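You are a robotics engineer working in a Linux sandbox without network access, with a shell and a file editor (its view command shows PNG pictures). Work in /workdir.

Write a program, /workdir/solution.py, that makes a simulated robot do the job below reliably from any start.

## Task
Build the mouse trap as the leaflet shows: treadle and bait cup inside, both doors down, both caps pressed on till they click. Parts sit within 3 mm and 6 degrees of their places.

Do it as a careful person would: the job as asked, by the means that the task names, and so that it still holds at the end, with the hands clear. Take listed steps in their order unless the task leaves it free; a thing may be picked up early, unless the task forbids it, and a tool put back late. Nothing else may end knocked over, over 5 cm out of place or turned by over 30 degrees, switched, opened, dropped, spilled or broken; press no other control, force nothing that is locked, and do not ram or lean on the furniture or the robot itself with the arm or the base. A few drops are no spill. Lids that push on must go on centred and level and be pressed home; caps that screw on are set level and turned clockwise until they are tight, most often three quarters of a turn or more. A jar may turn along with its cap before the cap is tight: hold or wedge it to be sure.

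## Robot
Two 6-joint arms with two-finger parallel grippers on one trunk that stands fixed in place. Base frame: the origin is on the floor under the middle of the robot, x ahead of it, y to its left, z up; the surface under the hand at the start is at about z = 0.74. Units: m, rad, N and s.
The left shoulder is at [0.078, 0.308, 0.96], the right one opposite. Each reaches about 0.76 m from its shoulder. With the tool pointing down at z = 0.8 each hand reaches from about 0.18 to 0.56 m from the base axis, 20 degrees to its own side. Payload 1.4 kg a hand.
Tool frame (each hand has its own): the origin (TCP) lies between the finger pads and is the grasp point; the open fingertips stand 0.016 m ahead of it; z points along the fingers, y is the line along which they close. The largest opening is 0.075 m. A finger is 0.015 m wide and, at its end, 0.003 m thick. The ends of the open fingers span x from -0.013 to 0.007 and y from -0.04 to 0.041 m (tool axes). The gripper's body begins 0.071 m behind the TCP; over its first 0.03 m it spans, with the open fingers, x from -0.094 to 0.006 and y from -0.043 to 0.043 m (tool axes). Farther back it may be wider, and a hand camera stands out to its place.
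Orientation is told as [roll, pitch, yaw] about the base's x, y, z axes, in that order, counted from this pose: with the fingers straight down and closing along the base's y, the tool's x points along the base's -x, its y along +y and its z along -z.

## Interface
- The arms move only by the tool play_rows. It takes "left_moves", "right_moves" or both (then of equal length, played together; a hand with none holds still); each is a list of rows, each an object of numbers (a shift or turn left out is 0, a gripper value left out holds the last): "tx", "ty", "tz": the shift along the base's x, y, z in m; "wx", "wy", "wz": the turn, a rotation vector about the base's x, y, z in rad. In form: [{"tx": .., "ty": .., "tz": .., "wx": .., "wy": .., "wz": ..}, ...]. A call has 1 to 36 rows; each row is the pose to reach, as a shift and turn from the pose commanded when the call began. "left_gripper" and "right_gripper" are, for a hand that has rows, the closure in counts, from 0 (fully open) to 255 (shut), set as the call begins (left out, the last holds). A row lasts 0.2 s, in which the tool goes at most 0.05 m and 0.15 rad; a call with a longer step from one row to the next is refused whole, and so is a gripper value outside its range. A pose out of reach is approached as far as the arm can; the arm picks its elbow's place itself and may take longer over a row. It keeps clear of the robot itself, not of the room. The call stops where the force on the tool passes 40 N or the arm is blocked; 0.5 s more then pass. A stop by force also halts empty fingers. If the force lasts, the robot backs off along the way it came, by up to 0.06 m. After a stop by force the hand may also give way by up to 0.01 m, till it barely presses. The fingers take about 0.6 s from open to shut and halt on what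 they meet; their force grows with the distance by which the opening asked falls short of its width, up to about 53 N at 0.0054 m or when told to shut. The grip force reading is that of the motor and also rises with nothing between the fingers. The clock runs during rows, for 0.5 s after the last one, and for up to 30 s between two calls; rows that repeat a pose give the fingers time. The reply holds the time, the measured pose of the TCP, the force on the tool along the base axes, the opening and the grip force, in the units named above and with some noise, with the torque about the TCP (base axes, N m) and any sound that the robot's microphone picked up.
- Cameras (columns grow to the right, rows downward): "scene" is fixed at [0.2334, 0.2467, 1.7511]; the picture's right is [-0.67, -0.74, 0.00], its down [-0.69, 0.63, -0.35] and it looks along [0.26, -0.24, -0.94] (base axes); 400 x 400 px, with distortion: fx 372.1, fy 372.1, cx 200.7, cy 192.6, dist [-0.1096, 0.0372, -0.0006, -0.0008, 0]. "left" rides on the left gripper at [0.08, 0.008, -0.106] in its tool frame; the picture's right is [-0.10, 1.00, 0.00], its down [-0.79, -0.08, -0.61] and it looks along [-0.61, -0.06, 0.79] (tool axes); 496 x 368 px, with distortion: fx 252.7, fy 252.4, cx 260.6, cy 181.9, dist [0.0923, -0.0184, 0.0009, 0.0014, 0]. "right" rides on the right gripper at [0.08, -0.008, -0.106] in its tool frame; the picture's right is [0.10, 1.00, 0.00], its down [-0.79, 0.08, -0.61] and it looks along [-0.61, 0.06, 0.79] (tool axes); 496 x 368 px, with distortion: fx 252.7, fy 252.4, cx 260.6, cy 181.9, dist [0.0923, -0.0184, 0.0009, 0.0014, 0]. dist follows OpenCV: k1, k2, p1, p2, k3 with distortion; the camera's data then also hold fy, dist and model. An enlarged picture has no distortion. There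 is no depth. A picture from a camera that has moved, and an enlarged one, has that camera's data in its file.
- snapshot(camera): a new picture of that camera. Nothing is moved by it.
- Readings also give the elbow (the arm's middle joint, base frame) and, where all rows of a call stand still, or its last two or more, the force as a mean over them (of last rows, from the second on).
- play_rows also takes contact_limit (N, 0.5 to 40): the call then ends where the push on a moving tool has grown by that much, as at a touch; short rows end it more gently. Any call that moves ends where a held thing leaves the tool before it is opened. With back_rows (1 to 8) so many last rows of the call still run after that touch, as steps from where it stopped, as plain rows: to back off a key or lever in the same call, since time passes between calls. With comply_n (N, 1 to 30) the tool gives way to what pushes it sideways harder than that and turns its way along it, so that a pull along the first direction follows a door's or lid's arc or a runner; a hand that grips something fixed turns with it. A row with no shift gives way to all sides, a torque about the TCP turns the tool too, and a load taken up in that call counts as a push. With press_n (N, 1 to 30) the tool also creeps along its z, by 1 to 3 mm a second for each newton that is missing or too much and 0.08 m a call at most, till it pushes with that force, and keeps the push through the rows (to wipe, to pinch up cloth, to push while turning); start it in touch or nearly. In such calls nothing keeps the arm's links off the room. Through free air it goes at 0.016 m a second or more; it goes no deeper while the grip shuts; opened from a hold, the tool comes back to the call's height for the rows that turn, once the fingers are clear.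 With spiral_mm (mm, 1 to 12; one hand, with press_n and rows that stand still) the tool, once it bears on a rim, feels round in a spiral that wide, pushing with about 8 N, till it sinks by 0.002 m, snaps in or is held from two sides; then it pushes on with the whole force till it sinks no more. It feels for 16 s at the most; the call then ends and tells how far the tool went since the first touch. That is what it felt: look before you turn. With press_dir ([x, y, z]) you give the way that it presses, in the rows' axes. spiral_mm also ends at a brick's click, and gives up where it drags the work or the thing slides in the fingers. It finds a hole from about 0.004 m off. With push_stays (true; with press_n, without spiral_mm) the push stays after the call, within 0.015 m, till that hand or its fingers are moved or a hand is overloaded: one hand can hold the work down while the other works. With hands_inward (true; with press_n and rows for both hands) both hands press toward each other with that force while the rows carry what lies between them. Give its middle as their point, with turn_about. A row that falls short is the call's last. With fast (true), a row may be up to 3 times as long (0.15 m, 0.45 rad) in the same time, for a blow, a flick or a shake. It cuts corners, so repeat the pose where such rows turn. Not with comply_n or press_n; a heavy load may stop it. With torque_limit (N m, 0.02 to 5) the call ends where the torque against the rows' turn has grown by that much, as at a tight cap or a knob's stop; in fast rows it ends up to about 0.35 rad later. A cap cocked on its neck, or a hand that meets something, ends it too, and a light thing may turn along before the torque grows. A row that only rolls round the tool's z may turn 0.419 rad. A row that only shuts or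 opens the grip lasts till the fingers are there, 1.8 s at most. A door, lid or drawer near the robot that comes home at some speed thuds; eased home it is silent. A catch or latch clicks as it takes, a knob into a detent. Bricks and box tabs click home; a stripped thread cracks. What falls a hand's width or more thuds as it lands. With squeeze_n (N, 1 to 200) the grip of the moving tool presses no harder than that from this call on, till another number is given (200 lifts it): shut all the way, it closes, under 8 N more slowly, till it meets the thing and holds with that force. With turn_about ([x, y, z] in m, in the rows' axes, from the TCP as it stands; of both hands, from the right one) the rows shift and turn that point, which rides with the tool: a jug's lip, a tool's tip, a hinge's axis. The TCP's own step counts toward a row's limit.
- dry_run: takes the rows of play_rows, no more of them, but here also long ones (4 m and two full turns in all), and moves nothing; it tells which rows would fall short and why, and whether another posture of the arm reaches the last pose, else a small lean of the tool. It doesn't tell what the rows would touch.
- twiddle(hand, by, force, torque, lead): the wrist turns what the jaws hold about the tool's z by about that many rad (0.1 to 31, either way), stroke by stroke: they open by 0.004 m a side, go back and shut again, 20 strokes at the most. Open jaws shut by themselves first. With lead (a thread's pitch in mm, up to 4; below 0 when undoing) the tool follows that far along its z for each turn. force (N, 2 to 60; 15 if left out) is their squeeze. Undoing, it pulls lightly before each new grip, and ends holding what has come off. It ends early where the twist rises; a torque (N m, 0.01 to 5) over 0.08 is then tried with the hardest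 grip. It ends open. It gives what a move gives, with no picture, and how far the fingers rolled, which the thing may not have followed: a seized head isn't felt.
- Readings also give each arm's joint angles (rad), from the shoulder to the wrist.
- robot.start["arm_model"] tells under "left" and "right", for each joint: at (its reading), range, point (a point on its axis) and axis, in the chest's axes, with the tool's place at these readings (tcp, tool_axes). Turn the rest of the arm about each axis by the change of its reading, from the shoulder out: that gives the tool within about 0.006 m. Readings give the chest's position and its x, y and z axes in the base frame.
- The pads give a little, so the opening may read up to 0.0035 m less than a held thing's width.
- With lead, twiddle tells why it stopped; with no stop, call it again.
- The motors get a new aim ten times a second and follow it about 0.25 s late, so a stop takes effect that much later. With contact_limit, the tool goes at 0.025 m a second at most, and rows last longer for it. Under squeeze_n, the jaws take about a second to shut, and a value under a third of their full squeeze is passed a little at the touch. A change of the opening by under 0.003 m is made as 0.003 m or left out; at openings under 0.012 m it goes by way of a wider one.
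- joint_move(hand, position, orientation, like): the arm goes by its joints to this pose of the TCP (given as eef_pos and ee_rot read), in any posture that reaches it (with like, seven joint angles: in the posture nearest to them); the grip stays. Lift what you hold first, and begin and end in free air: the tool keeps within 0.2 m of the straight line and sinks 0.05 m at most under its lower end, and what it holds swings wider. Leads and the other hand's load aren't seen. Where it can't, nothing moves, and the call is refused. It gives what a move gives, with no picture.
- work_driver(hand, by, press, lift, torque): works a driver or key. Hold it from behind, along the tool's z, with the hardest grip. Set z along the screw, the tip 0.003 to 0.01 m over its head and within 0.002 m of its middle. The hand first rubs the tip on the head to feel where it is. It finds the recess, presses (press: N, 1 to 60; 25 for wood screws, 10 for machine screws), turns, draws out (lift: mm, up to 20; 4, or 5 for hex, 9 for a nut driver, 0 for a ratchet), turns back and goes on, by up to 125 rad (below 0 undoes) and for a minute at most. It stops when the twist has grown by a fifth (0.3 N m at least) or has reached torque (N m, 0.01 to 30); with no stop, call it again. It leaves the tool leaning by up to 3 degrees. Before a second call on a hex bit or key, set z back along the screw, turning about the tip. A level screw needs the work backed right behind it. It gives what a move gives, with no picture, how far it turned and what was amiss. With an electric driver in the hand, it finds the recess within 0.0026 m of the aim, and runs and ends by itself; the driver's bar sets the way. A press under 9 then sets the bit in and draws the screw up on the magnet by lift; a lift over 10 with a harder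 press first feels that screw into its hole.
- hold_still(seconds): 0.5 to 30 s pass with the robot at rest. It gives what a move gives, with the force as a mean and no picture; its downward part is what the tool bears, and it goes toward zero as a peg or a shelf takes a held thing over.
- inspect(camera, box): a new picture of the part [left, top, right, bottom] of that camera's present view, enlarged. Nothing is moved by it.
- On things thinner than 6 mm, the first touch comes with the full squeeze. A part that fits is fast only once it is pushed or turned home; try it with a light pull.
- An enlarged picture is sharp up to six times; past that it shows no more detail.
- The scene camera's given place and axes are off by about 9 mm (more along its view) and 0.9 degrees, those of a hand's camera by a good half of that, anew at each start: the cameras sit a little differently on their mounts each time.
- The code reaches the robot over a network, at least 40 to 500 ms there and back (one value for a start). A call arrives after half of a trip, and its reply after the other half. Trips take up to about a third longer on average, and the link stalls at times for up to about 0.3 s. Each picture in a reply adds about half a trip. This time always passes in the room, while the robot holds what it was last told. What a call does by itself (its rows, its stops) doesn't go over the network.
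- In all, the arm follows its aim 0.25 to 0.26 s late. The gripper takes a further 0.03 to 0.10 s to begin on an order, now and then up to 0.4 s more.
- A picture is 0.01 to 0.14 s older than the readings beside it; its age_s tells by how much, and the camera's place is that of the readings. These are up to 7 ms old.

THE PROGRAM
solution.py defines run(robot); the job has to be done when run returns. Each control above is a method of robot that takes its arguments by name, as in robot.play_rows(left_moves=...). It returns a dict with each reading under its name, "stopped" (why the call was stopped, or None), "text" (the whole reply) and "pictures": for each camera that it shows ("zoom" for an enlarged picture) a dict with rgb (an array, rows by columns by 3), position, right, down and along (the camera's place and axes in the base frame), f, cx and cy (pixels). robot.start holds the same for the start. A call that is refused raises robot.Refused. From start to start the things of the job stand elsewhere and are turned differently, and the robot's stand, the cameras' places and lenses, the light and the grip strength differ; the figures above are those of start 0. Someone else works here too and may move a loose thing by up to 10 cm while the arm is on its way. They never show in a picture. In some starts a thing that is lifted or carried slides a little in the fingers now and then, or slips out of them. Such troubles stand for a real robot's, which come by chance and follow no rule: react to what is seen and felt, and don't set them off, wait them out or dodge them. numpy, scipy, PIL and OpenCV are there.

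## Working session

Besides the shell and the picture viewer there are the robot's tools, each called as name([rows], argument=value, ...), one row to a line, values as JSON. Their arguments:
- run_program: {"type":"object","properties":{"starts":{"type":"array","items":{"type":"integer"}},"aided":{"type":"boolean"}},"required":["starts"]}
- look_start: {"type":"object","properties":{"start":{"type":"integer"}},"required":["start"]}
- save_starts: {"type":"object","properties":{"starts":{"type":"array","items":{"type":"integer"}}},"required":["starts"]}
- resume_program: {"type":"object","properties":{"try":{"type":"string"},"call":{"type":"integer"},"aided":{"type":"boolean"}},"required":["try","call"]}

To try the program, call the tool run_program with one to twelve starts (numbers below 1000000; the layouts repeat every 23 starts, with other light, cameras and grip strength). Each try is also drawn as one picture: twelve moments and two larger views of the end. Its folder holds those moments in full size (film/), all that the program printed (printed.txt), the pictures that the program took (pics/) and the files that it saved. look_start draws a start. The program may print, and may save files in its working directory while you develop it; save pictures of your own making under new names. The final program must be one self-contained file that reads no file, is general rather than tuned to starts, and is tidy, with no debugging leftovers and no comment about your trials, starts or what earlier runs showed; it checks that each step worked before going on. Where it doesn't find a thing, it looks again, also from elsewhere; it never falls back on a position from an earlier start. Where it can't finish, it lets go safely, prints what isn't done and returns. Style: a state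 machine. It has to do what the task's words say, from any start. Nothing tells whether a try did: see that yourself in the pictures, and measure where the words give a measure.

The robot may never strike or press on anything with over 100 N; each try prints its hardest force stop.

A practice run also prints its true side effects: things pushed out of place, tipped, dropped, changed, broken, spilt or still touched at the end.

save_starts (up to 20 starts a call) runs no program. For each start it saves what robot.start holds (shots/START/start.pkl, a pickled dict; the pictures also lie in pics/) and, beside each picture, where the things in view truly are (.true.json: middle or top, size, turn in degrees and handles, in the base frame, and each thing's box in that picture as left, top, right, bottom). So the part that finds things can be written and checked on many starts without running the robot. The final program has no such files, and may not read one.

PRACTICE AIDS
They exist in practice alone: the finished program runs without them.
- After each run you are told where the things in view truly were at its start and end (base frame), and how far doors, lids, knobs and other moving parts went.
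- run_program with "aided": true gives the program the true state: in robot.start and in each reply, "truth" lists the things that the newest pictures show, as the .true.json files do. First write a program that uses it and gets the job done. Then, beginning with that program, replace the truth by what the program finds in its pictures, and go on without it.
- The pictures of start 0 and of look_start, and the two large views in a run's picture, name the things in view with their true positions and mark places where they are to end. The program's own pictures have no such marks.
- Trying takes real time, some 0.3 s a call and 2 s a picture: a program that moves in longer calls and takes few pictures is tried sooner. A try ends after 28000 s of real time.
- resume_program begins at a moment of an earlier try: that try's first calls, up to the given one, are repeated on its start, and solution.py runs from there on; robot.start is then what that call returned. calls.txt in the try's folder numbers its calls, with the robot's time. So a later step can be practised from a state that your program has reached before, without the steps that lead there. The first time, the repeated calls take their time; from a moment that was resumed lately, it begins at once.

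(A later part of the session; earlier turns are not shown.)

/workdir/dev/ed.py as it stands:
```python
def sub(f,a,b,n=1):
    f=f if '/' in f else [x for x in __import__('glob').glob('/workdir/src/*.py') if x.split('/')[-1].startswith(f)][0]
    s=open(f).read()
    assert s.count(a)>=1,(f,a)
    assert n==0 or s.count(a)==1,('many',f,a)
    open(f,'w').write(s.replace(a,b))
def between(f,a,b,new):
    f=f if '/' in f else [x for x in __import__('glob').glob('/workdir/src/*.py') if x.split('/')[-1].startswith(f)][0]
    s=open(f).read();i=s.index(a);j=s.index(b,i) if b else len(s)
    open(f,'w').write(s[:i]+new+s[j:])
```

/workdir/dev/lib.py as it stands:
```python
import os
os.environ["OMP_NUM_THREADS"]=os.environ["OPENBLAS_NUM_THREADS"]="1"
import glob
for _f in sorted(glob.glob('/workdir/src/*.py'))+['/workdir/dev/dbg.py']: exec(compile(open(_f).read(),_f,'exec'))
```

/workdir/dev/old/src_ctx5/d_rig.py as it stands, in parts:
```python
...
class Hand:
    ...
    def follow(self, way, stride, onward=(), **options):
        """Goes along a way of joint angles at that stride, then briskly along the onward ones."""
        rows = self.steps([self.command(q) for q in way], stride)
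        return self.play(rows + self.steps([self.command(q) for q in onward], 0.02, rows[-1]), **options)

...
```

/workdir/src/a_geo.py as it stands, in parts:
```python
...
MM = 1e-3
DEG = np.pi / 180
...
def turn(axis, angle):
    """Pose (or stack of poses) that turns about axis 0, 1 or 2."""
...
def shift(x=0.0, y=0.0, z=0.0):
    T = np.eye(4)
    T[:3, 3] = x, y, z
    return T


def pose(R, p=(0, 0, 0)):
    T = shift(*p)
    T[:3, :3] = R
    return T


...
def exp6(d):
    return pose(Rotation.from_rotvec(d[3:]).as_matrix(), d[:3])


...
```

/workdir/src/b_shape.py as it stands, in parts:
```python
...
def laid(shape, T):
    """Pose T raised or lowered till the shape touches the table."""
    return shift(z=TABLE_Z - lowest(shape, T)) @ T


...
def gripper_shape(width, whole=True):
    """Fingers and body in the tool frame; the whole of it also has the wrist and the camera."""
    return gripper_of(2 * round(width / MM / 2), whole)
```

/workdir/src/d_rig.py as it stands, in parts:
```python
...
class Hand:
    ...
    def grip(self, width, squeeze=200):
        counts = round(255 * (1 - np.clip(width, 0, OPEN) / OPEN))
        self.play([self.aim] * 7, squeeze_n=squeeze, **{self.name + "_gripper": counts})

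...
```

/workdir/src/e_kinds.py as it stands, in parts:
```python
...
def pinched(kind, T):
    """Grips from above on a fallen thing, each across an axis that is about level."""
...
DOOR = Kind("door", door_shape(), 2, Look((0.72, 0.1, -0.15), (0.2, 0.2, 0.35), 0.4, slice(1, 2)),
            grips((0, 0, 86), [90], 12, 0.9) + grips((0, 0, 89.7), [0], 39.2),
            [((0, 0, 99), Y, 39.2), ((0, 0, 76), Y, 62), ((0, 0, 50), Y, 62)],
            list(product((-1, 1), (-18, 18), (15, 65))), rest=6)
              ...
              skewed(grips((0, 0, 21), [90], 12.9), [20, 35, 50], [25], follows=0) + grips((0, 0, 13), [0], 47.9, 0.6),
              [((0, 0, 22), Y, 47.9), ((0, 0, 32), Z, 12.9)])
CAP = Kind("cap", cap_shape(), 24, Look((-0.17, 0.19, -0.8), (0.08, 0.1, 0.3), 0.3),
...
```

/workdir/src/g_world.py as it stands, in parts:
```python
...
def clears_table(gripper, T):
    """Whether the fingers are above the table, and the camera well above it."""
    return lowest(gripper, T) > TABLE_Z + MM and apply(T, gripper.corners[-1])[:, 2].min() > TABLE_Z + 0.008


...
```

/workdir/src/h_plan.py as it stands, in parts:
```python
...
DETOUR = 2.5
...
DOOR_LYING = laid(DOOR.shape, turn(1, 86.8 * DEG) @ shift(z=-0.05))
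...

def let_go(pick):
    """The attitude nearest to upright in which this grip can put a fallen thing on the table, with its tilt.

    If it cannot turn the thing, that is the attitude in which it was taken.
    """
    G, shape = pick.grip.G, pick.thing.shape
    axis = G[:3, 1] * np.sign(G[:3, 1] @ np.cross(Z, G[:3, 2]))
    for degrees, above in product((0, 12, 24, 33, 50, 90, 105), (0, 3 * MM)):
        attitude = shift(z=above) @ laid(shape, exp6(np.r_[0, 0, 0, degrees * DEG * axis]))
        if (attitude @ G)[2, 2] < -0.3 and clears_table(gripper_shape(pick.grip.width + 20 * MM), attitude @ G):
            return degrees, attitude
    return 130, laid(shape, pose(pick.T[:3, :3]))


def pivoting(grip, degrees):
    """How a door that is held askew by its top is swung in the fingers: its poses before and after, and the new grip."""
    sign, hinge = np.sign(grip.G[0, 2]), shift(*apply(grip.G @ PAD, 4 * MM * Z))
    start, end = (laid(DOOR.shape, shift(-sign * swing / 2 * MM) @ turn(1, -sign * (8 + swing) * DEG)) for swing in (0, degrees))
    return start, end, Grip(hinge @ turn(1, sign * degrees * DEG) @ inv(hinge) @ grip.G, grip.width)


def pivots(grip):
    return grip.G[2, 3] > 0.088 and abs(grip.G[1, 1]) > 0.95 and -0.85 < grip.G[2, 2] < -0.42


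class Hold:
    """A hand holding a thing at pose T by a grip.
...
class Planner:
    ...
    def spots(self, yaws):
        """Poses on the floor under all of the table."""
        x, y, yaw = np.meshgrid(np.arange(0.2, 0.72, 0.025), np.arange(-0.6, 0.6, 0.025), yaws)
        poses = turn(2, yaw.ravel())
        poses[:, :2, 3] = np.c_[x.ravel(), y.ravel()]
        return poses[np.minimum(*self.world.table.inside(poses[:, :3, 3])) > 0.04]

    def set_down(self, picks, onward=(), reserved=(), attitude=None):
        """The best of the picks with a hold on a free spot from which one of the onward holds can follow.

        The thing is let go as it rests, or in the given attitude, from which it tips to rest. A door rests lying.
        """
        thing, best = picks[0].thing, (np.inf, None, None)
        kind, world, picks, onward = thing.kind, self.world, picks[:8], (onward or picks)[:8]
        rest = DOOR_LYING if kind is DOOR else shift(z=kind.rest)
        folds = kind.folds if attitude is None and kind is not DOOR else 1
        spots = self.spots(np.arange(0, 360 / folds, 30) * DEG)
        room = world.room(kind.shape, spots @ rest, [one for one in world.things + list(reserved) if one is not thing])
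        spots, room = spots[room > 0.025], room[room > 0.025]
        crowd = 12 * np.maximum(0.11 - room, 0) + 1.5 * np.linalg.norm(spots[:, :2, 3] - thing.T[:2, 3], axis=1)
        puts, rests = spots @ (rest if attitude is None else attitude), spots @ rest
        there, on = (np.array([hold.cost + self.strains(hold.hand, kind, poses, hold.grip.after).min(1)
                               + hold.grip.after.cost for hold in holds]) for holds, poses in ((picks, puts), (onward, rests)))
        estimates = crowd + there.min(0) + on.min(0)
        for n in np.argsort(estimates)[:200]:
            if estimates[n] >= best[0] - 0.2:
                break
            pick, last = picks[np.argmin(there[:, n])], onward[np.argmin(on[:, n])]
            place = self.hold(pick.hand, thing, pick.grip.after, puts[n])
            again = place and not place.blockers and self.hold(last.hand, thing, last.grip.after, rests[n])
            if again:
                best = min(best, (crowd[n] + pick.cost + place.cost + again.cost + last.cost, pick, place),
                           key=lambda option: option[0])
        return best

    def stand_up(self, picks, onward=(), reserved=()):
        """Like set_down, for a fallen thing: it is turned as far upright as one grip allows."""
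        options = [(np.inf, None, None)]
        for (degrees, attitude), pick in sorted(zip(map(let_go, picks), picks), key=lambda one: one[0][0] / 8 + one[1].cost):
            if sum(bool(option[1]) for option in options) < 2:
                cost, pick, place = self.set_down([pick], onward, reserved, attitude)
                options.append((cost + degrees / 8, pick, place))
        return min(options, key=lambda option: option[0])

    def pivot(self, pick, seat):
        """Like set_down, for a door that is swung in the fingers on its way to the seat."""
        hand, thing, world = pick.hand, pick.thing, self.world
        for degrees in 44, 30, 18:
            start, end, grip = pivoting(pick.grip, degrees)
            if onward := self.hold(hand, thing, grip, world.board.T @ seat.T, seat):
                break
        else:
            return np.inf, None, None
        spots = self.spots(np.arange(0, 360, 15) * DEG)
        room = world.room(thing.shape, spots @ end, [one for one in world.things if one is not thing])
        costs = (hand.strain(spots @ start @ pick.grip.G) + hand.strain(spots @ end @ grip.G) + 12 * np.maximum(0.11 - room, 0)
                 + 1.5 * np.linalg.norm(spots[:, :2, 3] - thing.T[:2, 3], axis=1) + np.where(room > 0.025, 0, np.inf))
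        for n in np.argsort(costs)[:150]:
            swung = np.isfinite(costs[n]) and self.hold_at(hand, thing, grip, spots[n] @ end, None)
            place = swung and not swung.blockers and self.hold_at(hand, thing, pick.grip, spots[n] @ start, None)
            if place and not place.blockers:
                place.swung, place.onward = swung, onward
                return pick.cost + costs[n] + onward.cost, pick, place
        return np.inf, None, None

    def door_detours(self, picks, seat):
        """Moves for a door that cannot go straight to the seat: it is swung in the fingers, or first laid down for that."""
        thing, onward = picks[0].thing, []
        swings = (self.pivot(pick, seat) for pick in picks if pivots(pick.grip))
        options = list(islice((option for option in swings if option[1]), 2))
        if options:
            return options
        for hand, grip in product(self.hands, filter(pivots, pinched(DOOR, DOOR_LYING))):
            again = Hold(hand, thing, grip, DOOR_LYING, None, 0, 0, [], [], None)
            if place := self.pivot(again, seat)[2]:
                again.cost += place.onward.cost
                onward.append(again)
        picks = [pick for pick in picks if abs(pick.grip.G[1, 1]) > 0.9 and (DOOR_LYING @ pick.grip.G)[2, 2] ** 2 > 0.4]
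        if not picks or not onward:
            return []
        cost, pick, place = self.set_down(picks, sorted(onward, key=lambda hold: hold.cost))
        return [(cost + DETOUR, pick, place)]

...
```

```bash
cd /workdir/dev; cat wl.py; (python t12.py none 0 10 0 12 13 14 21 22 18 1 2 3 4 > /tmp/n1.txt 2>&1 &) ; (python t12.py none 0 5 6 7 8 9 11 15 16 17 19 20 > /tmp/n2.txt 2>&1 &); cat ../src/i_eyes.py
```

```text
exec(open('/workdir/dev/lib.py').read())
K={k.name:k for k in PARTS+(BOARD,LEAFLET)}
class R: pass
def world(s):
    d=pickle.load(open(f'/workdir/dev/sv/{s}.pkl','rb'));r=R();r.start=d['start'];cal=Calibration(np.eye(4));hands=[Hand(r,n,cal) for n in SIDE]
    for h in hands: h.q=REST.copy()
    W=World();f=f'/workdir/dev/sv/{s}.room'
    if not os.path.exists(f):
        w=View(d['whole']);tb=Table();tb.take_in(w,w.T);v=stitched(d['whole'],d['tiles']);si=Sight(v,v.T,tb);L=si.search(LEAFLET);si.cover(LEAFLET.shape,L);B=si.search(BOARD)
        tB=truepose([t for t in d['things'] if 'board' in t['name']][0]);T=inv(v.T)@B
        m=fit([v],BOARD.shape,T,belief(15,1),widths=(4,3,2,1.2,1));cam=tB@inv(m.T);tb=Table();tb.take_in(w,cam)
        pickle.dump((tb.cells,Sight(v,cam,tb).search(LEAFLET)),open(f,'wb'))
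    cells,L=pickle.load(open(f,'rb'));W.table.include(cells);W.add(LEAFLET,L)
    for t in d['things']:
        k=K.get(t['name'].split()[-1])
        if k and k is not LEAFLET:
            th=W.add(k,truepose(t))
            if k is BOARD: W.board=th
    return W,hands,Planner(W,hands),cal


# ---------------------------------------------------------------- looking

def best_of(matches):
    return max(matches, key=lambda match: match.quality * min(1, match.count / 12))


def track(views, shape, T, prior, screens, reach, widths=FINE):
    """The better of the fits from the expected pose and from the likeliest place within reach of it."""
    view = views[0]
    offset, _ = slide(view, shape, T, min(reach * view.f / max(apply(T, shape.middle)[2], 0.1), 150), screens,
                      2.0 if widths is FINE else 3.0)
    starts = [T] + [swung(view, shape, T, offset)] * bool(np.linalg.norm(offset) > 2)
    return best_of([fit(views, shape, start, prior, screens, widths, T) for start in starts])


def track_part(view, kind, T, prior, screens, reach):
    """Tracks a loose part, and makes sure that the fit is not one that only looks alike."""
    if kind is TUNNEL:
        return Weave(view, kind.shape, T, screens).fit(T, prior, screens)
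    match = track([view], kind.shape, T, prior, screens, reach)
    if kind is TREADLE and (other := fit([view], kind.shape, match.T @ HALF_TURN, prior, screens)).quality > match.quality + 0.03:
        return other
    return match


class Eyes:
    """Keeps the world and the calibration in step with what the cameras show."""

    def __init__(self, robot, world, hands, calibration):
        self.robot, self.world, self.hands, self.calibration = robot, world, hands, calibration

    def sharp_view(self, camera):
        """All that a camera shows, enlarged, and the plain picture of it."""
        whole = self.robot.snapshot(camera=camera)["pictures"][camera]
        size = np.tile(whole["rgb"].shape[1::-1], 2)
        boxes = [(size * [x, y, x + 6, y + 6] // 16).tolist() for y in (0, 5, 10) for x in (0, 5, 10)]
        return stitched(whole, [self.robot.inspect(camera=camera, box=box)["pictures"]["zoom"] for box in boxes]), whole

    def scene_view(self):
        (view, whole), camera = self.sharp_view("scene"), self.calibration.scene()
        self.world.table.take_in(View(whole), camera)
        view.blind |= silhouette(view, FRAME.shape.corners[:1], inv(camera))
        for hand in self.hands:
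            blind_arm(view, camera, hand.name, hand.joints())
        return view, camera

    def hand_view(self, hand, sharp=False):
        view = self.sharp_view(hand.name)[0] if sharp else hand.picture()
        fingers = silhouette(view, gripper_shape(hand.width, False).corners, inv(hand.mount()))
        view.blind |= cv2.dilate(fingers, np.ones((11, 11)))
        return view, hand.camera()

    def screens(self, hand, *skip):
        """All that may hide something from the hand's camera."""
        back = inv(hand.camera())
        if hand.load:
            hand.load.T = hand.tool() @ hand.hold
        return [(gripper_shape(hand.width, False), inv(hand.mount()), MM)] + [
            (thing.shape, back @ thing.T, 0.5 * MM) for thing in self.world.things[1:] if thing not in skip]

    def find_leaflet(self, view, camera):
        world = self.world
        T = Sight(view, camera, world.table).search(LEAFLET)
        if T is not None:
            world.things = [thing for thing in world.things if thing.kind is not LEAFLET]
            world.add(LEAFLET, T)

    def find_board(self, view, camera):
        """Finds the board, with all that is built on it, in a view of the scene camera; tells whether it is found."""
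        world, calibration, board = self.world, self.calibration, self.world.board
        kind = Kind("board", board.shape if board else BOARD.shape, 1, BOARD.look, rest=BOARD_TOP)
        T = Sight(view, camera, world.table, world.of(LEAFLET)).search(kind)
        if T is None:
            return False
        if board:
            T = min((T, T @ HALF_TURN), key=lambda T: gap(T, board.T)[1])
        if not board or gap(T, board.T)[0] > 8 * MM or gap(T, board.T)[1] > 4 * DEG:
            calibration.set_board(BOARD.levelled(T), 0.05)
            expected = calibration.expect(lambda: inv(calibration.scene()) @ calibration.board())
            calibration.absorb(expected, fit([view], kind.shape, expected[0], np.linalg.inv(expected[2])))
            world.board = board or world.add(BOARD, T)
            world.board.T = calibration.board()
        return True

    def settle_flip(self, hand):
        """Makes sure from near by which end of the bare board is which."""
        board = self.world.board
        view, T = hand.picture(apply(board.T, board.shape.hull), 20), inv(hand.camera()) @ board.T
        same, flipped = (fit([view], board.shape, T @ R, belief(2, 1), self.screens(hand, board)) for R in (np.eye(4), HALF_TURN))
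        if flipped.quality > same.quality + 0.03:
            board.T = board.T @ HALF_TURN
            self.calibration.set_board(board.T, 3 * MM)

    def audit(self, view, camera, things):
        """Forgets those of the things in whose place the bare table shows."""
        sight = Sight(view, camera, self.world.table, self.world.of(LEAFLET, BOARD))
        for thing in things:
            if sight.bare(thing):
                self.world.forget(thing)

    def take_stock(self, view, camera):
        """Searches a view for the parts that are missing."""
        world = self.world
        sight = Sight(view, camera, world.table, world.of(LEAFLET, BOARD, *PARTS) + world.ghosts)
        for kind in PARTS:
            while kind in world.missing() and (T := sight.search(kind)) is not None:
                sight.cover(kind.shape, world.add(kind, kind.levelled(T)).T)
            for rack in world.of(RACK) if kind is DOOR else ():
                sight.cover(rack.shape, rack.T)

    def close_sight(self, hand, kind):
        """A sharp sight for finding a fallen part, which may lie on the board, next to its like."""
        world = self.world
        self.measure_board(hand, [hand.picture()])
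        twins = [Thing(kind, world.board.T @ T) for seat, T in world.built.items() if seat.kind is kind]
        return Sight(*self.hand_view(hand, True), world.table, world.of(LEAFLET, *PARTS) + twins, [world.board])

    def measure_fingers(self, hand):
        """Learns from the fingers in the picture how the camera sits on the hand; tells whether they are seen."""
        shape = finger_outline(hand.width)
        view = hand.picture(apply(hand.tool(), shape.points), 30)
        expected = T, _, S = self.calibration.expect(lambda: inv(hand.mount()))
        starts = [shift(z=depth * MM) @ T for depth in (0, -6, 6, -12, 12, -18, 18)]
        starts = [glided(view, shape, start, slide(view, shape, start, 60)[0], Z) for start in starts]
        match = best_of([fit([view], shape, start, np.linalg.inv(S), (), (8, 5, 3, 2, 1.2, 1), T) for start in [T] + starts])
        if match.quality > 0.65:
            self.calibration.absorb(expected, match)
        return match.quality > 0.65

    def expect_board(self, hand):
        return self.calibration.expect(lambda: inv(hand.camera()) @ self.calibration.board(), hand.name)

    def measure_board(self, hand, views, reach=0.01, learn=True):
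        """The board's pose as the hand sees it, or None. Without learn the arm may be bent by a push."""
        board, screens = self.world.board, self.screens(hand, self.world.board)
        expected = T, _, S = self.expect_board(hand)
        slack = carried(inv(T) @ inv(hand.mount()))
        slack = 0 if learn else slack @ np.linalg.inv(belief(3, 0.7)) @ slack.T
        match = track(views, board.shape, T, np.linalg.inv(S + slack), screens, reach, FINE if reach < 0.02 else COARSE)
        if match.quality < GOOD_FIT or match.count < 30:
            return None
        seen = hand.camera() @ match.T
        if learn:
            surprise = log6(inv(T) @ match.T)
            if surprise @ np.linalg.solve(S, surprise) > 40:
                self.calibration.loosen_board(np.linalg.norm(surprise[:3]) + MM)
                expected = self.expect_board(hand)
                match = fit(views, board.shape, match.T, np.linalg.inv(expected[2]), screens, mean=T)
            self.calibration.absorb(expected, match)
            board.T = self.calibration.board()
            seen = hand.camera() @ match.T
        return seen

    def measure_loose(self, hand, thing, reach=6 * MM):
        """The pose of a loose thing as the hand sees it from near by, or None."""
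        kind, view = thing.kind, hand.picture(apply(thing.T, thing.shape.hull), 25)
        if kind is BOARD:
            return self.measure_board(hand, [view])
        camera = hand.camera()
        match = track_part(view, kind, inv(camera) @ thing.T, loose(kind, thing.T, 4, 4), self.screens(hand, thing), reach)
        if match.quality < GOOD_FIT:
            return None
        self.world.move(thing, (kind.levelled if kind.stands(thing.T) else kind.at_rest)(camera @ match.T))
        return camera @ match.T

    def find_again(self, hand, thing):
        """Looks for a part in and round the place where it was last seen; tells whether it is found."""
        world, kind = self.world, thing.kind
        if not kind.stands(thing.T):
            return self.measure_loose(hand, thing, 12 * MM) is not None
        view, camera = self.hand_view(hand)
        screens, back = self.screens(hand, thing, thing.stand), inv(camera)
        known = [one for one in world.of(LEAFLET, BOARD, *PARTS) if one is not thing]
        places = [thing.T, Sight(view, camera, world.table, known).search(kind)]
        matches = [track_part(view, kind, back @ T, loose(kind, kind.levelled(T), 5, 5), screens, 8 * MM)
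                   for T in places if T is not None]
        matches[0].quality += 0.05
        match = best_of(matches)
        self.audit(view, camera, [one for one in world.near(thing.T) if one is not thing])
        if match.quality < GOOD_FIT:
            return False
        world.move(thing, kind.like(kind.levelled(camera @ match.T), thing.T))
        return self.measure_loose(hand, thing) is not None or gap(thing.T, places[0])[0] > 0.02

    def measure_held(self, hand):
        """Measures how the thing sits in the fingers, and whether it has slid in them; returns the picture."""
        thing, mount = hand.load, hand.mount()
        view = hand.picture(apply(hand.tool() @ hand.hold, thing.shape.hull), 40)
        screens, (mean, prior) = self.screens(hand, thing), hand.held
        widths = FINE[2:] if thing.quality else FINE
        match = fit([view], thing.shape, inv(mount) @ hand.hold, prior, screens, widths, inv(mount) @ mean)
        if match.quality < max(GOOD_FIT + 0.1, (thing.quality or 0.72) - 0.06):
            wide = in_fingers(hand.hold, 6, 12)
            slips = [PAD @ exp6([x * MM, 0, z * MM, 0, angle * DEG, 0]) @ inv(PAD) @ hand.hold
                     for x, z in ((0, 0), (0, 4), (0, 8), (4, 2), (-4, 2)) for angle in (0, -7, 7, -16, 16, -28, 28)]
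            other = max((fit([view], thing.shape, inv(mount) @ T, wide, screens, (8, 5, 3, 1.5, 1)) for T in slips),
                        key=lambda other: other.quality ** 2 * other.count)
            if other.quality > max(GOOD_FIT, match.quality + 0.1, match.quality * match.count / (other.count or 1)):
                match = other
                hand.trust(mount @ match.T, 1.2, 1.5)
        if match.quality > 0.3:
            hand.hold = mount @ match.T
            if not thing.quality:
                hand.trust(hand.hold, 0.5, 0.4)
        thing.quality = match.quality
        return view

    def sees_seated(self, hand, seat, local):
        """Whether the hand's camera shows that a part sits in the seat, turned as in pose local."""
        board, kind, rest = self.world.board, seat.kind, self.world.assembly(seat)
        views = [hand.picture(apply(board.T @ local, kind.shape.hull), 40), hand.picture()]
        before, board.shape = board.shape, joined([(rest, np.eye(4)), (kind.shape, local)])
        seen, board.shape = self.measure_board(hand, views), before
        if seen is None:
            return False
        T, prior = inv(hand.camera()) @ seen, belief(1.5, (1, 1, 0.5 if kind.round else 2))
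        match = track(views[:1], kind.shape, T @ local, prior, self.screens(hand, board) + [(rest, T, 0)], 5 * MM)
        return match.quality > GOOD_FIT and seat.takes(inv(T) @ match.T)
```

```bash
cd /workdir/dev; cat ev.sh; ./ev.sh 033 2>&1 | cut -c1-200 | tail -120
```

```text
#!/bin/bash
# ev.sh RUN : events after the first drop or trouble
for f in /workdir/runs/*$1*/notes.txt; do echo "== $f"; grep -E "MOVE|TROUBLE|HUNTED|INJECT|REFUSED|EXTRA|REROUTE|UNJAM|WITHDRAW|GIVE_UP|Error|FAIL" $f | grep -v -E "'heard': '(snap|thud)'}" | sed -E 's/ sd\([^)]*\)//; s/ cpu [0-9]+//; s/ d\([^)]*\)//; s/ [0-9]+s\]/]/; s/np\.str_//g; s/ lean / /; s/ cost//; s/  +/ /g; s/\), \([0-9]+, [0-9.]+\), \([0-9]+, [0-9.]+\)\]/)]/' | awk -v all=${2:-0} '{ if ($2!="MOVE" || hot>0 || all) print; if ($2!="MOVE") hot=2; else hot-- }' | cut -c1-150; done
== /workdir/runs/033_start78/notes.txt
[0] INJECT plan [('cap'), ('handle'), ('tunnel')]
[60] MOVE handle right 12 w13 0.5 0.0 [ 0.4639 -0.0165] -> [ 0.45 -0.325]
[82] INJECTED handle carry [ 0.435 -0.292 0.803] w 0.0
[82] TROUBLE the handle has slipped out of the fingers
[101] board #22 q0.00 n0 FAIL
[113] board #23 q0.00 n0 FAIL
[125] board #24 q0.00 n0 FAIL
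[135] HUNTED 1 handle [(362, 0.83), (358, 0.81)] at [ 0.452 -0.27 0.739] up [-0.02 0. 1. ] low -1.5 truth[ 8.1 -2.5 -1.1] yaw0
[135] MOVE board left 30 w6 0.5 0.7 [0.5577 0.2011] -> [ 0.425 -0.05 ]
[170] MOVE treadle left 24 w4 2.7 0.4 [0.626 0.3941] -> seat
[615] INJECTED cap carry [ 0.461 -0.056 0.87 ] w 0.0
[615] TROUBLE the cap has slipped out of the fingers
[668] HUNTED 2 cap [(0, 0.27), (0, 0.26)] NONE
[705] HUNTED 3 cap [(10, 0.62), (10, 0.67)] NONE
[718] board #183 q0.00 n0 FAIL
[730] board #184 q0.00 n0 FAIL
[742] board #185 q0.00 n0 FAIL
[752] HUNTED 4 cap [(65, 0.62), (54, 0.58)] at [0.629 0.15 0.745] up [ 1. -0. 0.06] low -2.9 truth[10.2 -0.7 -1.9] yaw-2
[752] MOVE cap left 135 w15 1.3 0.4 [0.6292 0.1501] -> [0.575 0.175]
[755] loose #186 q0.00 n0 FAIL
[757] board #187 q0.00 n0 FAIL
[781] board #189 q0.00 n0 FAIL
[791] HUNTED 5 cap [(92, 0.73), (90, 0.73)] at [0.629 0.151 0.748] up [ 1. -0.03 -0.04] low -0.2 truth[10.2 0.4 0.5] yaw2
[791] MOVE cap left 141 w15 1.5 0.5 [0.6294 0.1509] -> [0.575 0.175]
[837] board #196 q0.00 n0 FAIL
[849] board #197 q0.92 n2 FAIL
[859] HUNTED 6 cap [(90, 0.68), (88, 0.68)] at [0.577 0.175 0.749] up [ 0.99 0.08 -0.09] low 0.7 truth[10. -2.8 1.6] yaw-4
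[859] MOVE cap left 119 w15 0.4 0.3 [0.5772 0.1753] -> [0.575 0.175]
[906] board #204 q0.00 n0 FAIL
[918] board #205 q0.88 n5 FAIL
[928] HUNTED 7 cap [(106, 0.76), (104, 0.75)] at [0.578 0.164 0.749] up [ 1. -0.01 -0.08] low 0.8 truth[10.4 -0.3 1.6] yaw2
[928] MOVE cap left 131 w15 0.4 0.4 [0.5784 0.1636] -> [0.575 0.175]
[974] board #212 q0.00 n0 FAIL
[986] board #213 q0.00 n0 FAIL
[996] HUNTED 8 cap [(89, 0.71), (34, 0.5)] at [0.579 0.178 0.747] up [ 1. 0.03 -0.07] low -1.6 truth[11.5 -1.8 -0.8] yaw-1
[996] MOVE cap left 118 w15 0.4 0.4 [0.5785 0.1781] -> [0.575 0.175]
[1042] board #220 q0.00 n0 FAIL
[1054] board #221 q0.87 n4 FAIL
[1064] HUNTED 9 cap [(35, 0.53), (35, 0.52)] NONE
[1101] HUNTED 10 cap [(46, 0.56), (45, 0.56)] at [0.594 0.177 0.752] up [-0.51 -0.15 -0.85] low -3.9 truth[10.2 -2. -2.1] yaw4
[1101] MOVE cap left 124 w15 0.1 0.4 [0.594 0.1768] -> [0.525 0.275]
[1105] loose #225 q0.38 n70 FAIL
[1119] board #227 q0.00 n0 FAIL
[1131] board #228 q0.87 n2 FAIL
[1141] HUNTED 11 cap [(73, 0.64), (53, 0.58)] at [0.585 0.181 0.75 ] up [ 0.99 0. -0.15] low 0.8 truth[ 9. -2.9 1.9] yaw-7
[1141] MOVE cap left 135 w15 0.5 0.3 [0.5853 0.1811] -> [0.575 0.175]
[1187] board #235 q0.00 n0 FAIL
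[1199] board #236 q0.91 n3 FAIL
[1209] HUNTED 12 cap [(102, 0.75), (97, 0.73)] at [0.584 0.173 0.747] up [ 0.99 0.07 -0.09] low -1.2 truth[10.5 -2.8 -0.3] yaw7
[1209] MOVE cap left 131 w15 0.4 0.4 [0.5835 0.1731] -> [0.575 0.175]
[1255] board #243 q0.00 n0 FAIL
[1267] board #244 q0.89 n10 FAIL
[1277] HUNTED 13 cap [(66, 0.64), (61, 0.6)] at [0.595 0.175 0.75 ] up [ 0.98 -0.05 -0.18] low -0.0 truth[ 9.4 -1.4 1.3] yaw1
[1277] MOVE cap left 51 w15 0.5 0.7 [0.5952 0.1752] -> [0.5 0.325]
[1312] board #250 q0.00 n0 FAIL
[1324] board #251 q0.00 n0 FAIL
[1336] board #252 q0.00 n0 FAIL
[1346] HUNTED 14 cap [(157, 0.9), (157, 0.9)] at [0.502 0.328 0.739] up [ 0.04 -0.02 1. ] low -1.7 truth[10.3 0.5 -1.3] yaw-4
[1346] MOVE cap left 12 w15 0.0 0.2 [0.5024 0.3279] -> seat
[1393] MOVE cap left 24 w15 0.2 1.0 [0.4136 0.2094] -> seat
== /workdir/runs/033_start79/notes.txt
[0] INJECT plan [('cap'), ('door'), ('door')]
[60] MOVE treadle right 0 w4 0.0 0.0 [ 0.2894 -0.084 ] -> seat
[107] MOVE cup right 24 w24 0.2 0.2 [ 0.485 -0.0075] -> seat
[184] UNJAM
[202] MOVE guide left 46 w16 1.9 1.5 [0.6471 0.0775] -> seat
[257] MOVE tunnel right 36 w56 0.7 0.6 [ 0.5982 -0.0676] -> seat
[394] INJECTED door carry [ 0.298 -0.349 0.894] w 0.0
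[394] TROUBLE the door has slipped out of the fingers
[445] HUNTED 1 door [(227, 0.75), (227, 0.75)] at [ 0.267 -0.38 0.742] up [-1. -0.04 0.01] low -3.8 truth[-4.3 0.9 -1.5] yaw-2
[445] MOVE door right 94 w62 0.5 0.6 [ 0.2672 -0.3796] -> [ 0.2068 -0.625 ]
[468] TROUBLE the fingers do not hold the door as they should
[485] MOVE door right 124 w39 1.1 1.2 [ 0.2675 -0.3805] -> [ 0.1501 -0.575 ]
[527] board #132 q0.00 n0 FAIL
[539] board #133 q0.00 n0 FAIL
[561] HUNTED 2 door [(294, 0.79), (294, 0.79)] at [ 0.157 -0.581 0.74 ] up [1. 0.05 0.05] low -2.8 truth[-5. -2.3 -1.5] yaw-3
[561] MOVE door right 51 w39 0.9 0.4 [ 0.157 -0.5812] -> [ 0.375 -0.6 ]
[584] INJECTED door carry [ 0.268 -0.536 0.85 ] w 0.0
[584] TROUBLE the door has slipped out of the fingers
[603] board #140 q0.00 n0 FAIL
[615] board #141 q0.00 n0 FAIL
[627] board #142 q0.00 n0 FAIL
[637] HUNTED 3 door [(233, 0.79), (232, 0.79)] at [ 0.167 -0.518 0.741] up [-1. -0.04 0.06] low -1.2 truth[-6.9 -0.7 -0.2] yaw-2
[637] MOVE door right 56 w39 0.9 0.3 [ 0.1674 -0.5175] -> [ 0.4 -0.575]
[674] REROUTE
[694] REROUTE
[710] REROUTE
[733] board #174 q0.00 n0 FAIL
[757] board #176 q0.00 n0 FAIL
[767] HUNTED 4 door [(290, 0.79), (287, 0.79)] at [ 0.398 -0.574 0.743] up [ 1. -0.04 0.07] low 0.2 truth[-5.7 1. 2.1] yaw3
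[767] MOVE door right 43 w39 0.5 0.4 [ 0.3975 -0.5737] -> [ 0.4 -0.475]
[850] MOVE door right 24 w39 0.7 0.2 [ 0.2113 -0.4345] -> seat
[980] INJECTED cap carry [ 0.438 -0.22 0.876] w 0.0
[980] TROUBLE the cap has slipped out of the fingers
[1033] HUNTED 5 cap [(104, 0.95), (99, 0.94)] at [ 0.432 -0.221 0.819] up [0.04 0.01 1. ] low 79.0 truth[-6. 1.7 -0.7] yaw-5
[1033] MOVE cap right 12 w15 0.0 0.0 [ 0.4323 -0.2211] -> seat
[1063] GIVE_UP
== /workdir/runs/033_start80/notes.txt
[0] INJECT plan [('handle'), ('door'), ('treadle')]
[59] MOVE handle right 24 w13 0.2 0.2 [ 0.4864 -0.0074] -> [ 0.45 -0.325]
[79] INJECTED handle carry [ 0.475 -0.041 0.823] w 0.0
[79] TROUBLE the handle has slipped out of the fingers
[122] board #23 q0.00 n0 FAIL
[132] HUNTED 1 handle [(270, 0.87), (270, 0.87)] at [ 0.474 -0.022 0.74 ] up [0.02 0.02 1. ] low -1.4 truth[-5. 8.9 -0.2] yaw2
[132] MOVE cap right 12 w15 0.0 0.0 [ 0.4626 -0.0913] -> [ 0.425 -0.3 ]
[168] MOVE handle right 24 w13 0.2 0.2 [ 0.4745 -0.022 ] -> [ 0.575 -0.325]
[224] TROUBLE the board has slipped out of the fingers
[239] MOVE board left 5 w6 0.0 0.4 [0.4724 0.1392] -> [ 0.425 -0.05 ]
[270] MOVE treadle left 24 w4 0.3 0.3 [0.3338 0.2065] -> seat
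[549] INJECTED door carry [ 0.422 -0.133 0.963] w 0.0
[549] TROUBLE the door has slipped out of the fingers
[600] HUNTED 2 door [(139, 0.77), (12, 0.41)] at [0.624 0.062 0.739] up [-1. 0.03 0.05] low -3.8 truth[-4.2 15.6 -2.9] yaw4
[600] MOVE door left 107 w0 3.7 3.7 [0.624 0.0615] -> [0.564 0.0615]
[626] MOVE door left 136 w62 1.0 1.3 [0.5719 0.0599] -> [0.45 0.3001]
[680] board #155 q0.00 n0 FAIL
[692] board #156 q0.00 n0 FAIL
[702] HUNTED 3 door [(236, 0.82), (235, 0.81)] at [0.451 0.308 0.741] up [-1. -0.04 0.09] low -1.6 truth[-10.7 10.7 1.2] yaw-1
[702] MOVE door left 49 w39 0.8 0.0 [0.4505 0.3079] -> [0.5 0.3]
[783] MOVE door right 24 w12 1.3 1.1 [ 0.558 -0.1419] -> seat
```

```bash
cd /workdir; grep -n -A14 -E "^def (handle|treadle|cap|guide)_shape|^def laid" src/b_shape.py src/a_geo.py | cut -d- -f3- | cut -c1-170 | head -90; cat dev/t18.py; cat /tmp/n1.txt /tmp/n2.txt
```

```text
src/b_shape.py:145:def laid(shape, T):
    """Pose T raised or lowered till the shape touches the table."""
    return shift(z=TABLE_Z - lowest(shape, T)) @ T


def apart(a, A, b, B, margin):
    """Whether shape a at pose A keeps that far from shape b at pose B."""
    T = inv(B) @ A
    if np.linalg.norm(apply(T, a.middle) - b.middle) > (a.size + b.size) / 2 + margin:
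        return True
    for one, other, at in ((a, b, T), (b, a, inv(T))):
        P = apply(at, one.skin)
        P = P[((P > other.low - margin) & (P < other.high + margin)).all(1)]
        if len(P) and other.distance(P).min() < margin:
            return False

src/b_shape.py:188:def treadle_shape():
    s = Shape(2.0, YELLOW)
    s.box((-26, 26), (-19, 19), (4, 5.5))
    s.box((-10, 12), (-2, 2), (5.5, 28), 0.6)
    s.box((20, 25), (-10, 10), (0, 4), weight=0)
    s.cue = GREY
    s.lathe((AXLE_X, -22, 2), Y, [(2, 0), (2, 44)])
    return s.done()


def cup_shape():
    s = Shape(2.0, GREY)
    s.lathe((0, 0, 0), Z, [(11, 0), (12, 1.2), (12, 23.8)])
    s.circle((0, 0, 23.8), Z, 9.9)
    return s.done()

src/b_shape.py:205:def guide_shape():
    s = Shape(3.0, GREEN)
    for b in (-1, 1):
        s.box((-8, 8), (b * 32.2, b * 36.4), (0, GUIDE_TOP))
        s.box((-8, 8), (b * 36.4, b * 52), (0, 9.6))
        s.circle((0, b * 44, 9.6), Z, 3.4)
        s.box((b * 4.2, b * 8), (-26.2, 26.2), (57.8, GUIDE_TOP))
        for a in (-1, 1):
            s.box((a * 4.2, a * 8), (b * 26.2, b * 32.2), (0, GUIDE_TOP))
    return s.done()


def tunnel_shape():
    s = Shape(3.0, GREY)
    x, y, z, r = 68.8, 26.7, 58.3, 1.25

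src/b_shape.py:247:def handle_shape():
    s = Shape(2.5, GREY)
    s.box((-9, 9), (-53, 53), (0, PLATE_TOP))
    for b in (-1, 1):
        s.circle((0, b * POST_Y, PLATE_TOP), Z, 3.76)
        s.rod((0, b * 22, 5), (0, b * 22, 26.5), 1.9)
        s.lathe((0, b * 22, PLATE_TOP), Z, [(1.9, 0), (1.9, 28)], seen=False)
    s.cue = PLAIN
    s.lathe((0, -17, 31.9), Y, [(6.45, 0), (6.45, 34)])
    return s.done()


src/b_shape.py:259:def cap_shape():
    s = Shape(1.5, BLACK)
    s.lathe((0, 0, 0), Z, [(7.5, 0), (7.5, 13), (4, 16)])
    return s.done()


def rack_shape():
    """The part of the rack that is round one door, in that door's frame."""
    s = Shape()
    s.box((-28, 28), (-44, 44), (-6, 25), weight=0)
    return s.done()


def leaflet_shape():
    """The sheet leans back towards +y on a stand; the origin is under the middle of the two."""
import sys;_n=sys.argv[1:]
exec(open('/workdir/dev/t15.py').read().replace("if __name__=='__main__':\n  ims","if 0:\n  ims"))
kindname='x'
for name in _n:
    W,hands,P,cal=load(name);kind=W.open_seats()[0].kind;out='';t0=time.time()
    for n in range(8):
        if not W.open_seats() or W.open_seats()[0].kind is not kind: break
        r=step(W,hands,P,cal)
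        out+=r or ' STUCK'
        if not r: break
    print(name,'%.0fs'%(time.time()-t0),out,flush=True)
```

```bash
cd /workdir; sed -n 1,75p src/b_shape.py | cut -c1-150 | grep -n -E "def |self\.(skin|hull|points|middle)" ; grep -n -E "^def |^[A-Z_, ]+ =" src/a_geo.py | cut -c1-140; cat dev/ed.py; cat /tmp/n1.txt /tmp/n2.txt
```

```text
14:    def __init__(self, step=3.0, cue=PLAIN):
18:    def solid(self, points):
29:    def mark(self, p, tangent, n1, n2, radius, limb, weight, hole=False):
34:    def edge(self, a, b, n1, n2, radius=0.0, weight=1.0, limb=0):
40:    def block(self, points, radius=0.0, weight=1.0):
45:    def box(self, xs, ys, zs, radius=0.0, weight=1.0):
48:    def circle(self, centre, axis, radius, n1=(-1, 0), n2=(0, 1)):
56:    def rod(self, a, b, radius, weight=1.0):
60:    def wire(self, a, b, across, weight=0.5):
64:    def lathe(self, foot, axis, profile, solid=True, seen=True):
18:MM = 1e-3
19:DEG = np.pi / 180
20:TABLE_Z = 0.74
25:def unit(v):
29:def turn(axis, angle):
33:    T = np.zeros(np.shape(angle) + (4, 4))
39:def shift(x=0.0, y=0.0, z=0.0):
40:    T = np.eye(4)
45:def pose(R, p=(0, 0, 0)):
46:    T = shift(*p)
51:def flat(x, y, z, yaw):
55:def yaw_of(T):
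59:def inv(T):
63:def apply(T, points):
67:def exp6(d):
71:def log6(T):
75:def gap(A, B):
81:def blend(A, B, share):
85:def carried(T):
87:    R, A = T[:3, :3], np.zeros((6, 6))
93:def belief(mm, degrees):
100:SIDE = {"left": 1.0, "right": -1.0}
101:DOWN = turn(1, np.pi)
102:LOW = np.array([-2.583, -1.536, 0.035, -1.536, 0.035, -2.059])
103:HIGH = np.array([3.019, 2.059, 3.054, 1.536, 3.107, 2.059])
104:UPPER_ARM, FOREARM, WRIST, TOOL = 0.264, (-0.06, 0, 0.245), 0.074, (0.044, 0, 0.1663)
107:def arm_base(name):
111:def links(name, q):
121:def forward(name, q):
125:def inverse(name, T):
130:    R = turn(2, -heading)[..., :3, :3] @ R
133:    R = (turn(0, -swing) @ turn(1, -pitch))[..., :3, :3] @ R
144:def within_limits(q, spare, elbow):
148:def gravity_load(name, q):
160:def tool_pose(p, yaw=0.0, lean=0.0):
166:BALLS = ([(0, (0, 0, z), 0.046) for z in (0, 0.07, 0.14, 0.2, 0.264)]
171:RADII, ARM_BALLS = np.array([radius for _, _, radius in BALLS]), 12
174:def balls(name, q):
def sub(f,a,b,n=1):
    f=f if '/' in f else [x for x in __import__('glob').glob('/workdir/src/*.py') if x.split('/')[-1].startswith(f)][0]
    s=open(f).read()
    assert s.count(a)>=1,(f,a)
    assert n==0 or s.count(a)==1,('many',f,a)
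    open(f,'w').write(s.replace(a,b))
def between(f,a,b,new):
    f=f if '/' in f else [x for x in __import__('glob').glob('/workdir/src/*.py') if x.split('/')[-1].startswith(f)][0]
    s=open(f).read();i=s.index(a);j=s.index(b,i) if b else len(s)
    open(f,'w').write(s[:i]+new+s[j:])
```

```bash
ps aux | grep t12 | head; cat /tmp/n1.txt /tmp/n2.txt; cat /workdir/dev/lib.py | head -20
```

```text
agent    10461  0.0  0.0   4320  2668 ?        S    17:33   0:00 grep t12
import os
os.environ["OMP_NUM_THREADS"]=os.environ["OPENBLAS_NUM_THREADS"]="1"
import glob
for _f in sorted(glob.glob('/workdir/src/*.py'))+['/workdir/dev/dbg.py']: exec(compile(open(_f).read(),_f,'exec'))
```

```bash
cd /workdir/dev; cat > /tmp/e1.py <<'EOF'
from ed import *
between('h_','def let_go(pick):','def pivoting','''def toppled(shape, T):
    """The attitude in which a thing comes to rest that is let go on the table at pose T."""
    spokes, nudges = shape.skin.mean(0) - shape.hull, turn(2, np.arange(0, 360, 5) * DEG)
    nudges = np.r_[[np.eye(4)], nudges @ turn(0, 2 * DEG) @ nudges.transpose(0, 2, 1)]
    while k := np.argmin(((nudges @ T)[:, 2, :3] @ spokes.T).max(1)):
        T = nudges[k] @ T
    return laid(shape, pose(T[:3, :3]))


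def let_go(pick):
    """The attitude nearest to upright in which this hold can put a fallen thing on the table, after its cost.

    If it cannot turn the thing, that is the attitude in which it was taken. The last item is how the thing then rests.
    """
    G, shape = pick.grip.G, pick.thing.shape
    axis = G[:3, 1] * np.sign(G[:3, 1] @ np.cross(Z, G[:3, 2]))
    for degrees, above in product((0, 12, 24, 33, 50, 65, 90, 105), (0, 3 * MM)):
        attitude = shift(z=above) @ laid(shape, exp6(np.r_[0, 0, 0, degrees * DEG * axis]))
        if (attitude @ G)[2, 2] < -0.3 and clears_table(gripper_shape(pick.grip.width + 20 * MM), attitude @ G):
            break
    else:
        degrees, attitude = 130, laid(shape, pose(pick.T[:3, :3]))
    rest = toppled(shape, attitude)
    return (degrees / 8, attitude, None) if rest[2, 2] > 0.95 else (degrees / 16 + 4 * DETOUR, attitude, rest)


''')
between('h_','    def set_down(self, picks','        spots = self.spots(np.arange(0, 360 / folds','''    def set_down(self, picks, onward=(), reserved=(), attitude=None, rest=None):
        """The best of the picks with a hold on a free spot from which one of the onward holds can follow.

        The thing is let go as it rests, or in the given attitude, from which it tips to rest: upright, if not given.
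        """
        thing, best = picks[0].thing, (np.inf, None, None)
        kind, world, picks, onward = thing.kind, self.world, picks[:8], (onward or picks)[:8]
        folds = kind.folds if attitude is None and kind is not DOOR else 1
        if rest is None:
            rest = DOOR_LYING if kind is DOOR else shift(z=kind.rest)
''')
between('h_','    def stand_up(self','    def pivot(self','''    def pinchers(self, thing, rest):
        """Holds, whatever the reach, that could take a thing which lies in this attitude."""
        return [Hold(hand, thing, grip, rest, None, 0, 0, [], [], None) for grip in pinched(thing.kind, rest) for hand in self.hands]

    def stand_up(self, picks, onward=(), reserved=()):
        """Like set_down, for a fallen thing. If one grip cannot get it upright, it is laid ready for one that can."""
        options = [(np.inf, None, None)]
        for (turning, attitude, rest), pick in sorted(zip(map(let_go, picks), picks), key=lambda one: one[0][0] + one[1].cost):
            if sum(bool(option[1]) for option in options) < 2:
                pinchers = [] if rest is None else self.pinchers(pick.thing, rest)
                for hold in pinchers:
                    hold.cost += let_go(hold)[0]
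                cost, pick, place = self.set_down([pick], sorted(pinchers, key=lambda hold: hold.cost) or onward, reserved,
                                                  attitude, rest)
                options.append((cost + turning, pick, place))
        return min(options, key=lambda option: option[0])

''')
sub('h_','''        for hand, grip in product(self.hands, filter(pivots, pinched(DOOR, DOOR_LYING))):
            again = Hold(hand, thing, grip, DOOR_LYING, None, 0, 0, [], [], None)
            if place := self.pivot(again, seat)[2]:
''','''        for again in self.pinchers(thing, DOOR_LYING):
            if place := pivots(again.grip) and self.pivot(again, seat)[2]:
''')
sub('e_','[((0, 0, 22), Y, 47.9), ((0, 0, 32), Z, 12.9)])','[((0, 0, 22), Y, 47.9), ((0, 0, 32), Z, 12.9), ((0, -33, 1.5), X, 18), ((0, 33, 1.5), X, 18)])')
EOF
python /tmp/e1.py; grep -n "PLATE_TOP" ../src/b_shape.py | head -2; ls sv | grep stuck | tr '\n' ' '; cat /tmp/n1.txt /tmp/n2.txt
```

```text
165:AXLE_X, GUIDE_TOP, TUNNEL_TOP, MESH, PLATE_TOP = -22.0, 78.0, 60.0, 6.35, 3.4
249:    s.box((-9, 9), (-53, 53), (0, PLATE_TOP))
stuck_cap_0_0.pkl stuck_cap_0_1.pkl stuck_cap_4_0.pkl stuck_cap_5_1.pkl stuck_door_0_1.pkl stuck_door_1_0.pkl stuck_door_2_2.pkl stuck_door_3_0.pkl stuck_door_3_1.pkl stuck_door_4_1.pkl stuck_door_4_3.pkl stuck_door_5_1.pkl stuck_guide_8_1.pkl stuck_handle_10_0.pkl stuck_handle_10_1.pkl stuck_handle_8_0.pkl stuck_handle_9_1.pkl stuck_treadle_10_0.pkl stuck_treadle_10_1.pkl stuck_treadle_8_1.pkl 10 90s  tre:R0h43 cup:R24h34 gui:L36h32 gui:L46h49 tun:R36h112 doo:R12h116 doo:R24h62 han:R0h81 cap:R12h118 STUCKTraceback (most recent call last):
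  File "/tmp/e1.py", line 1, in <module>
    from ed import *
ModuleNotFoundError: No module named 'ed'
```

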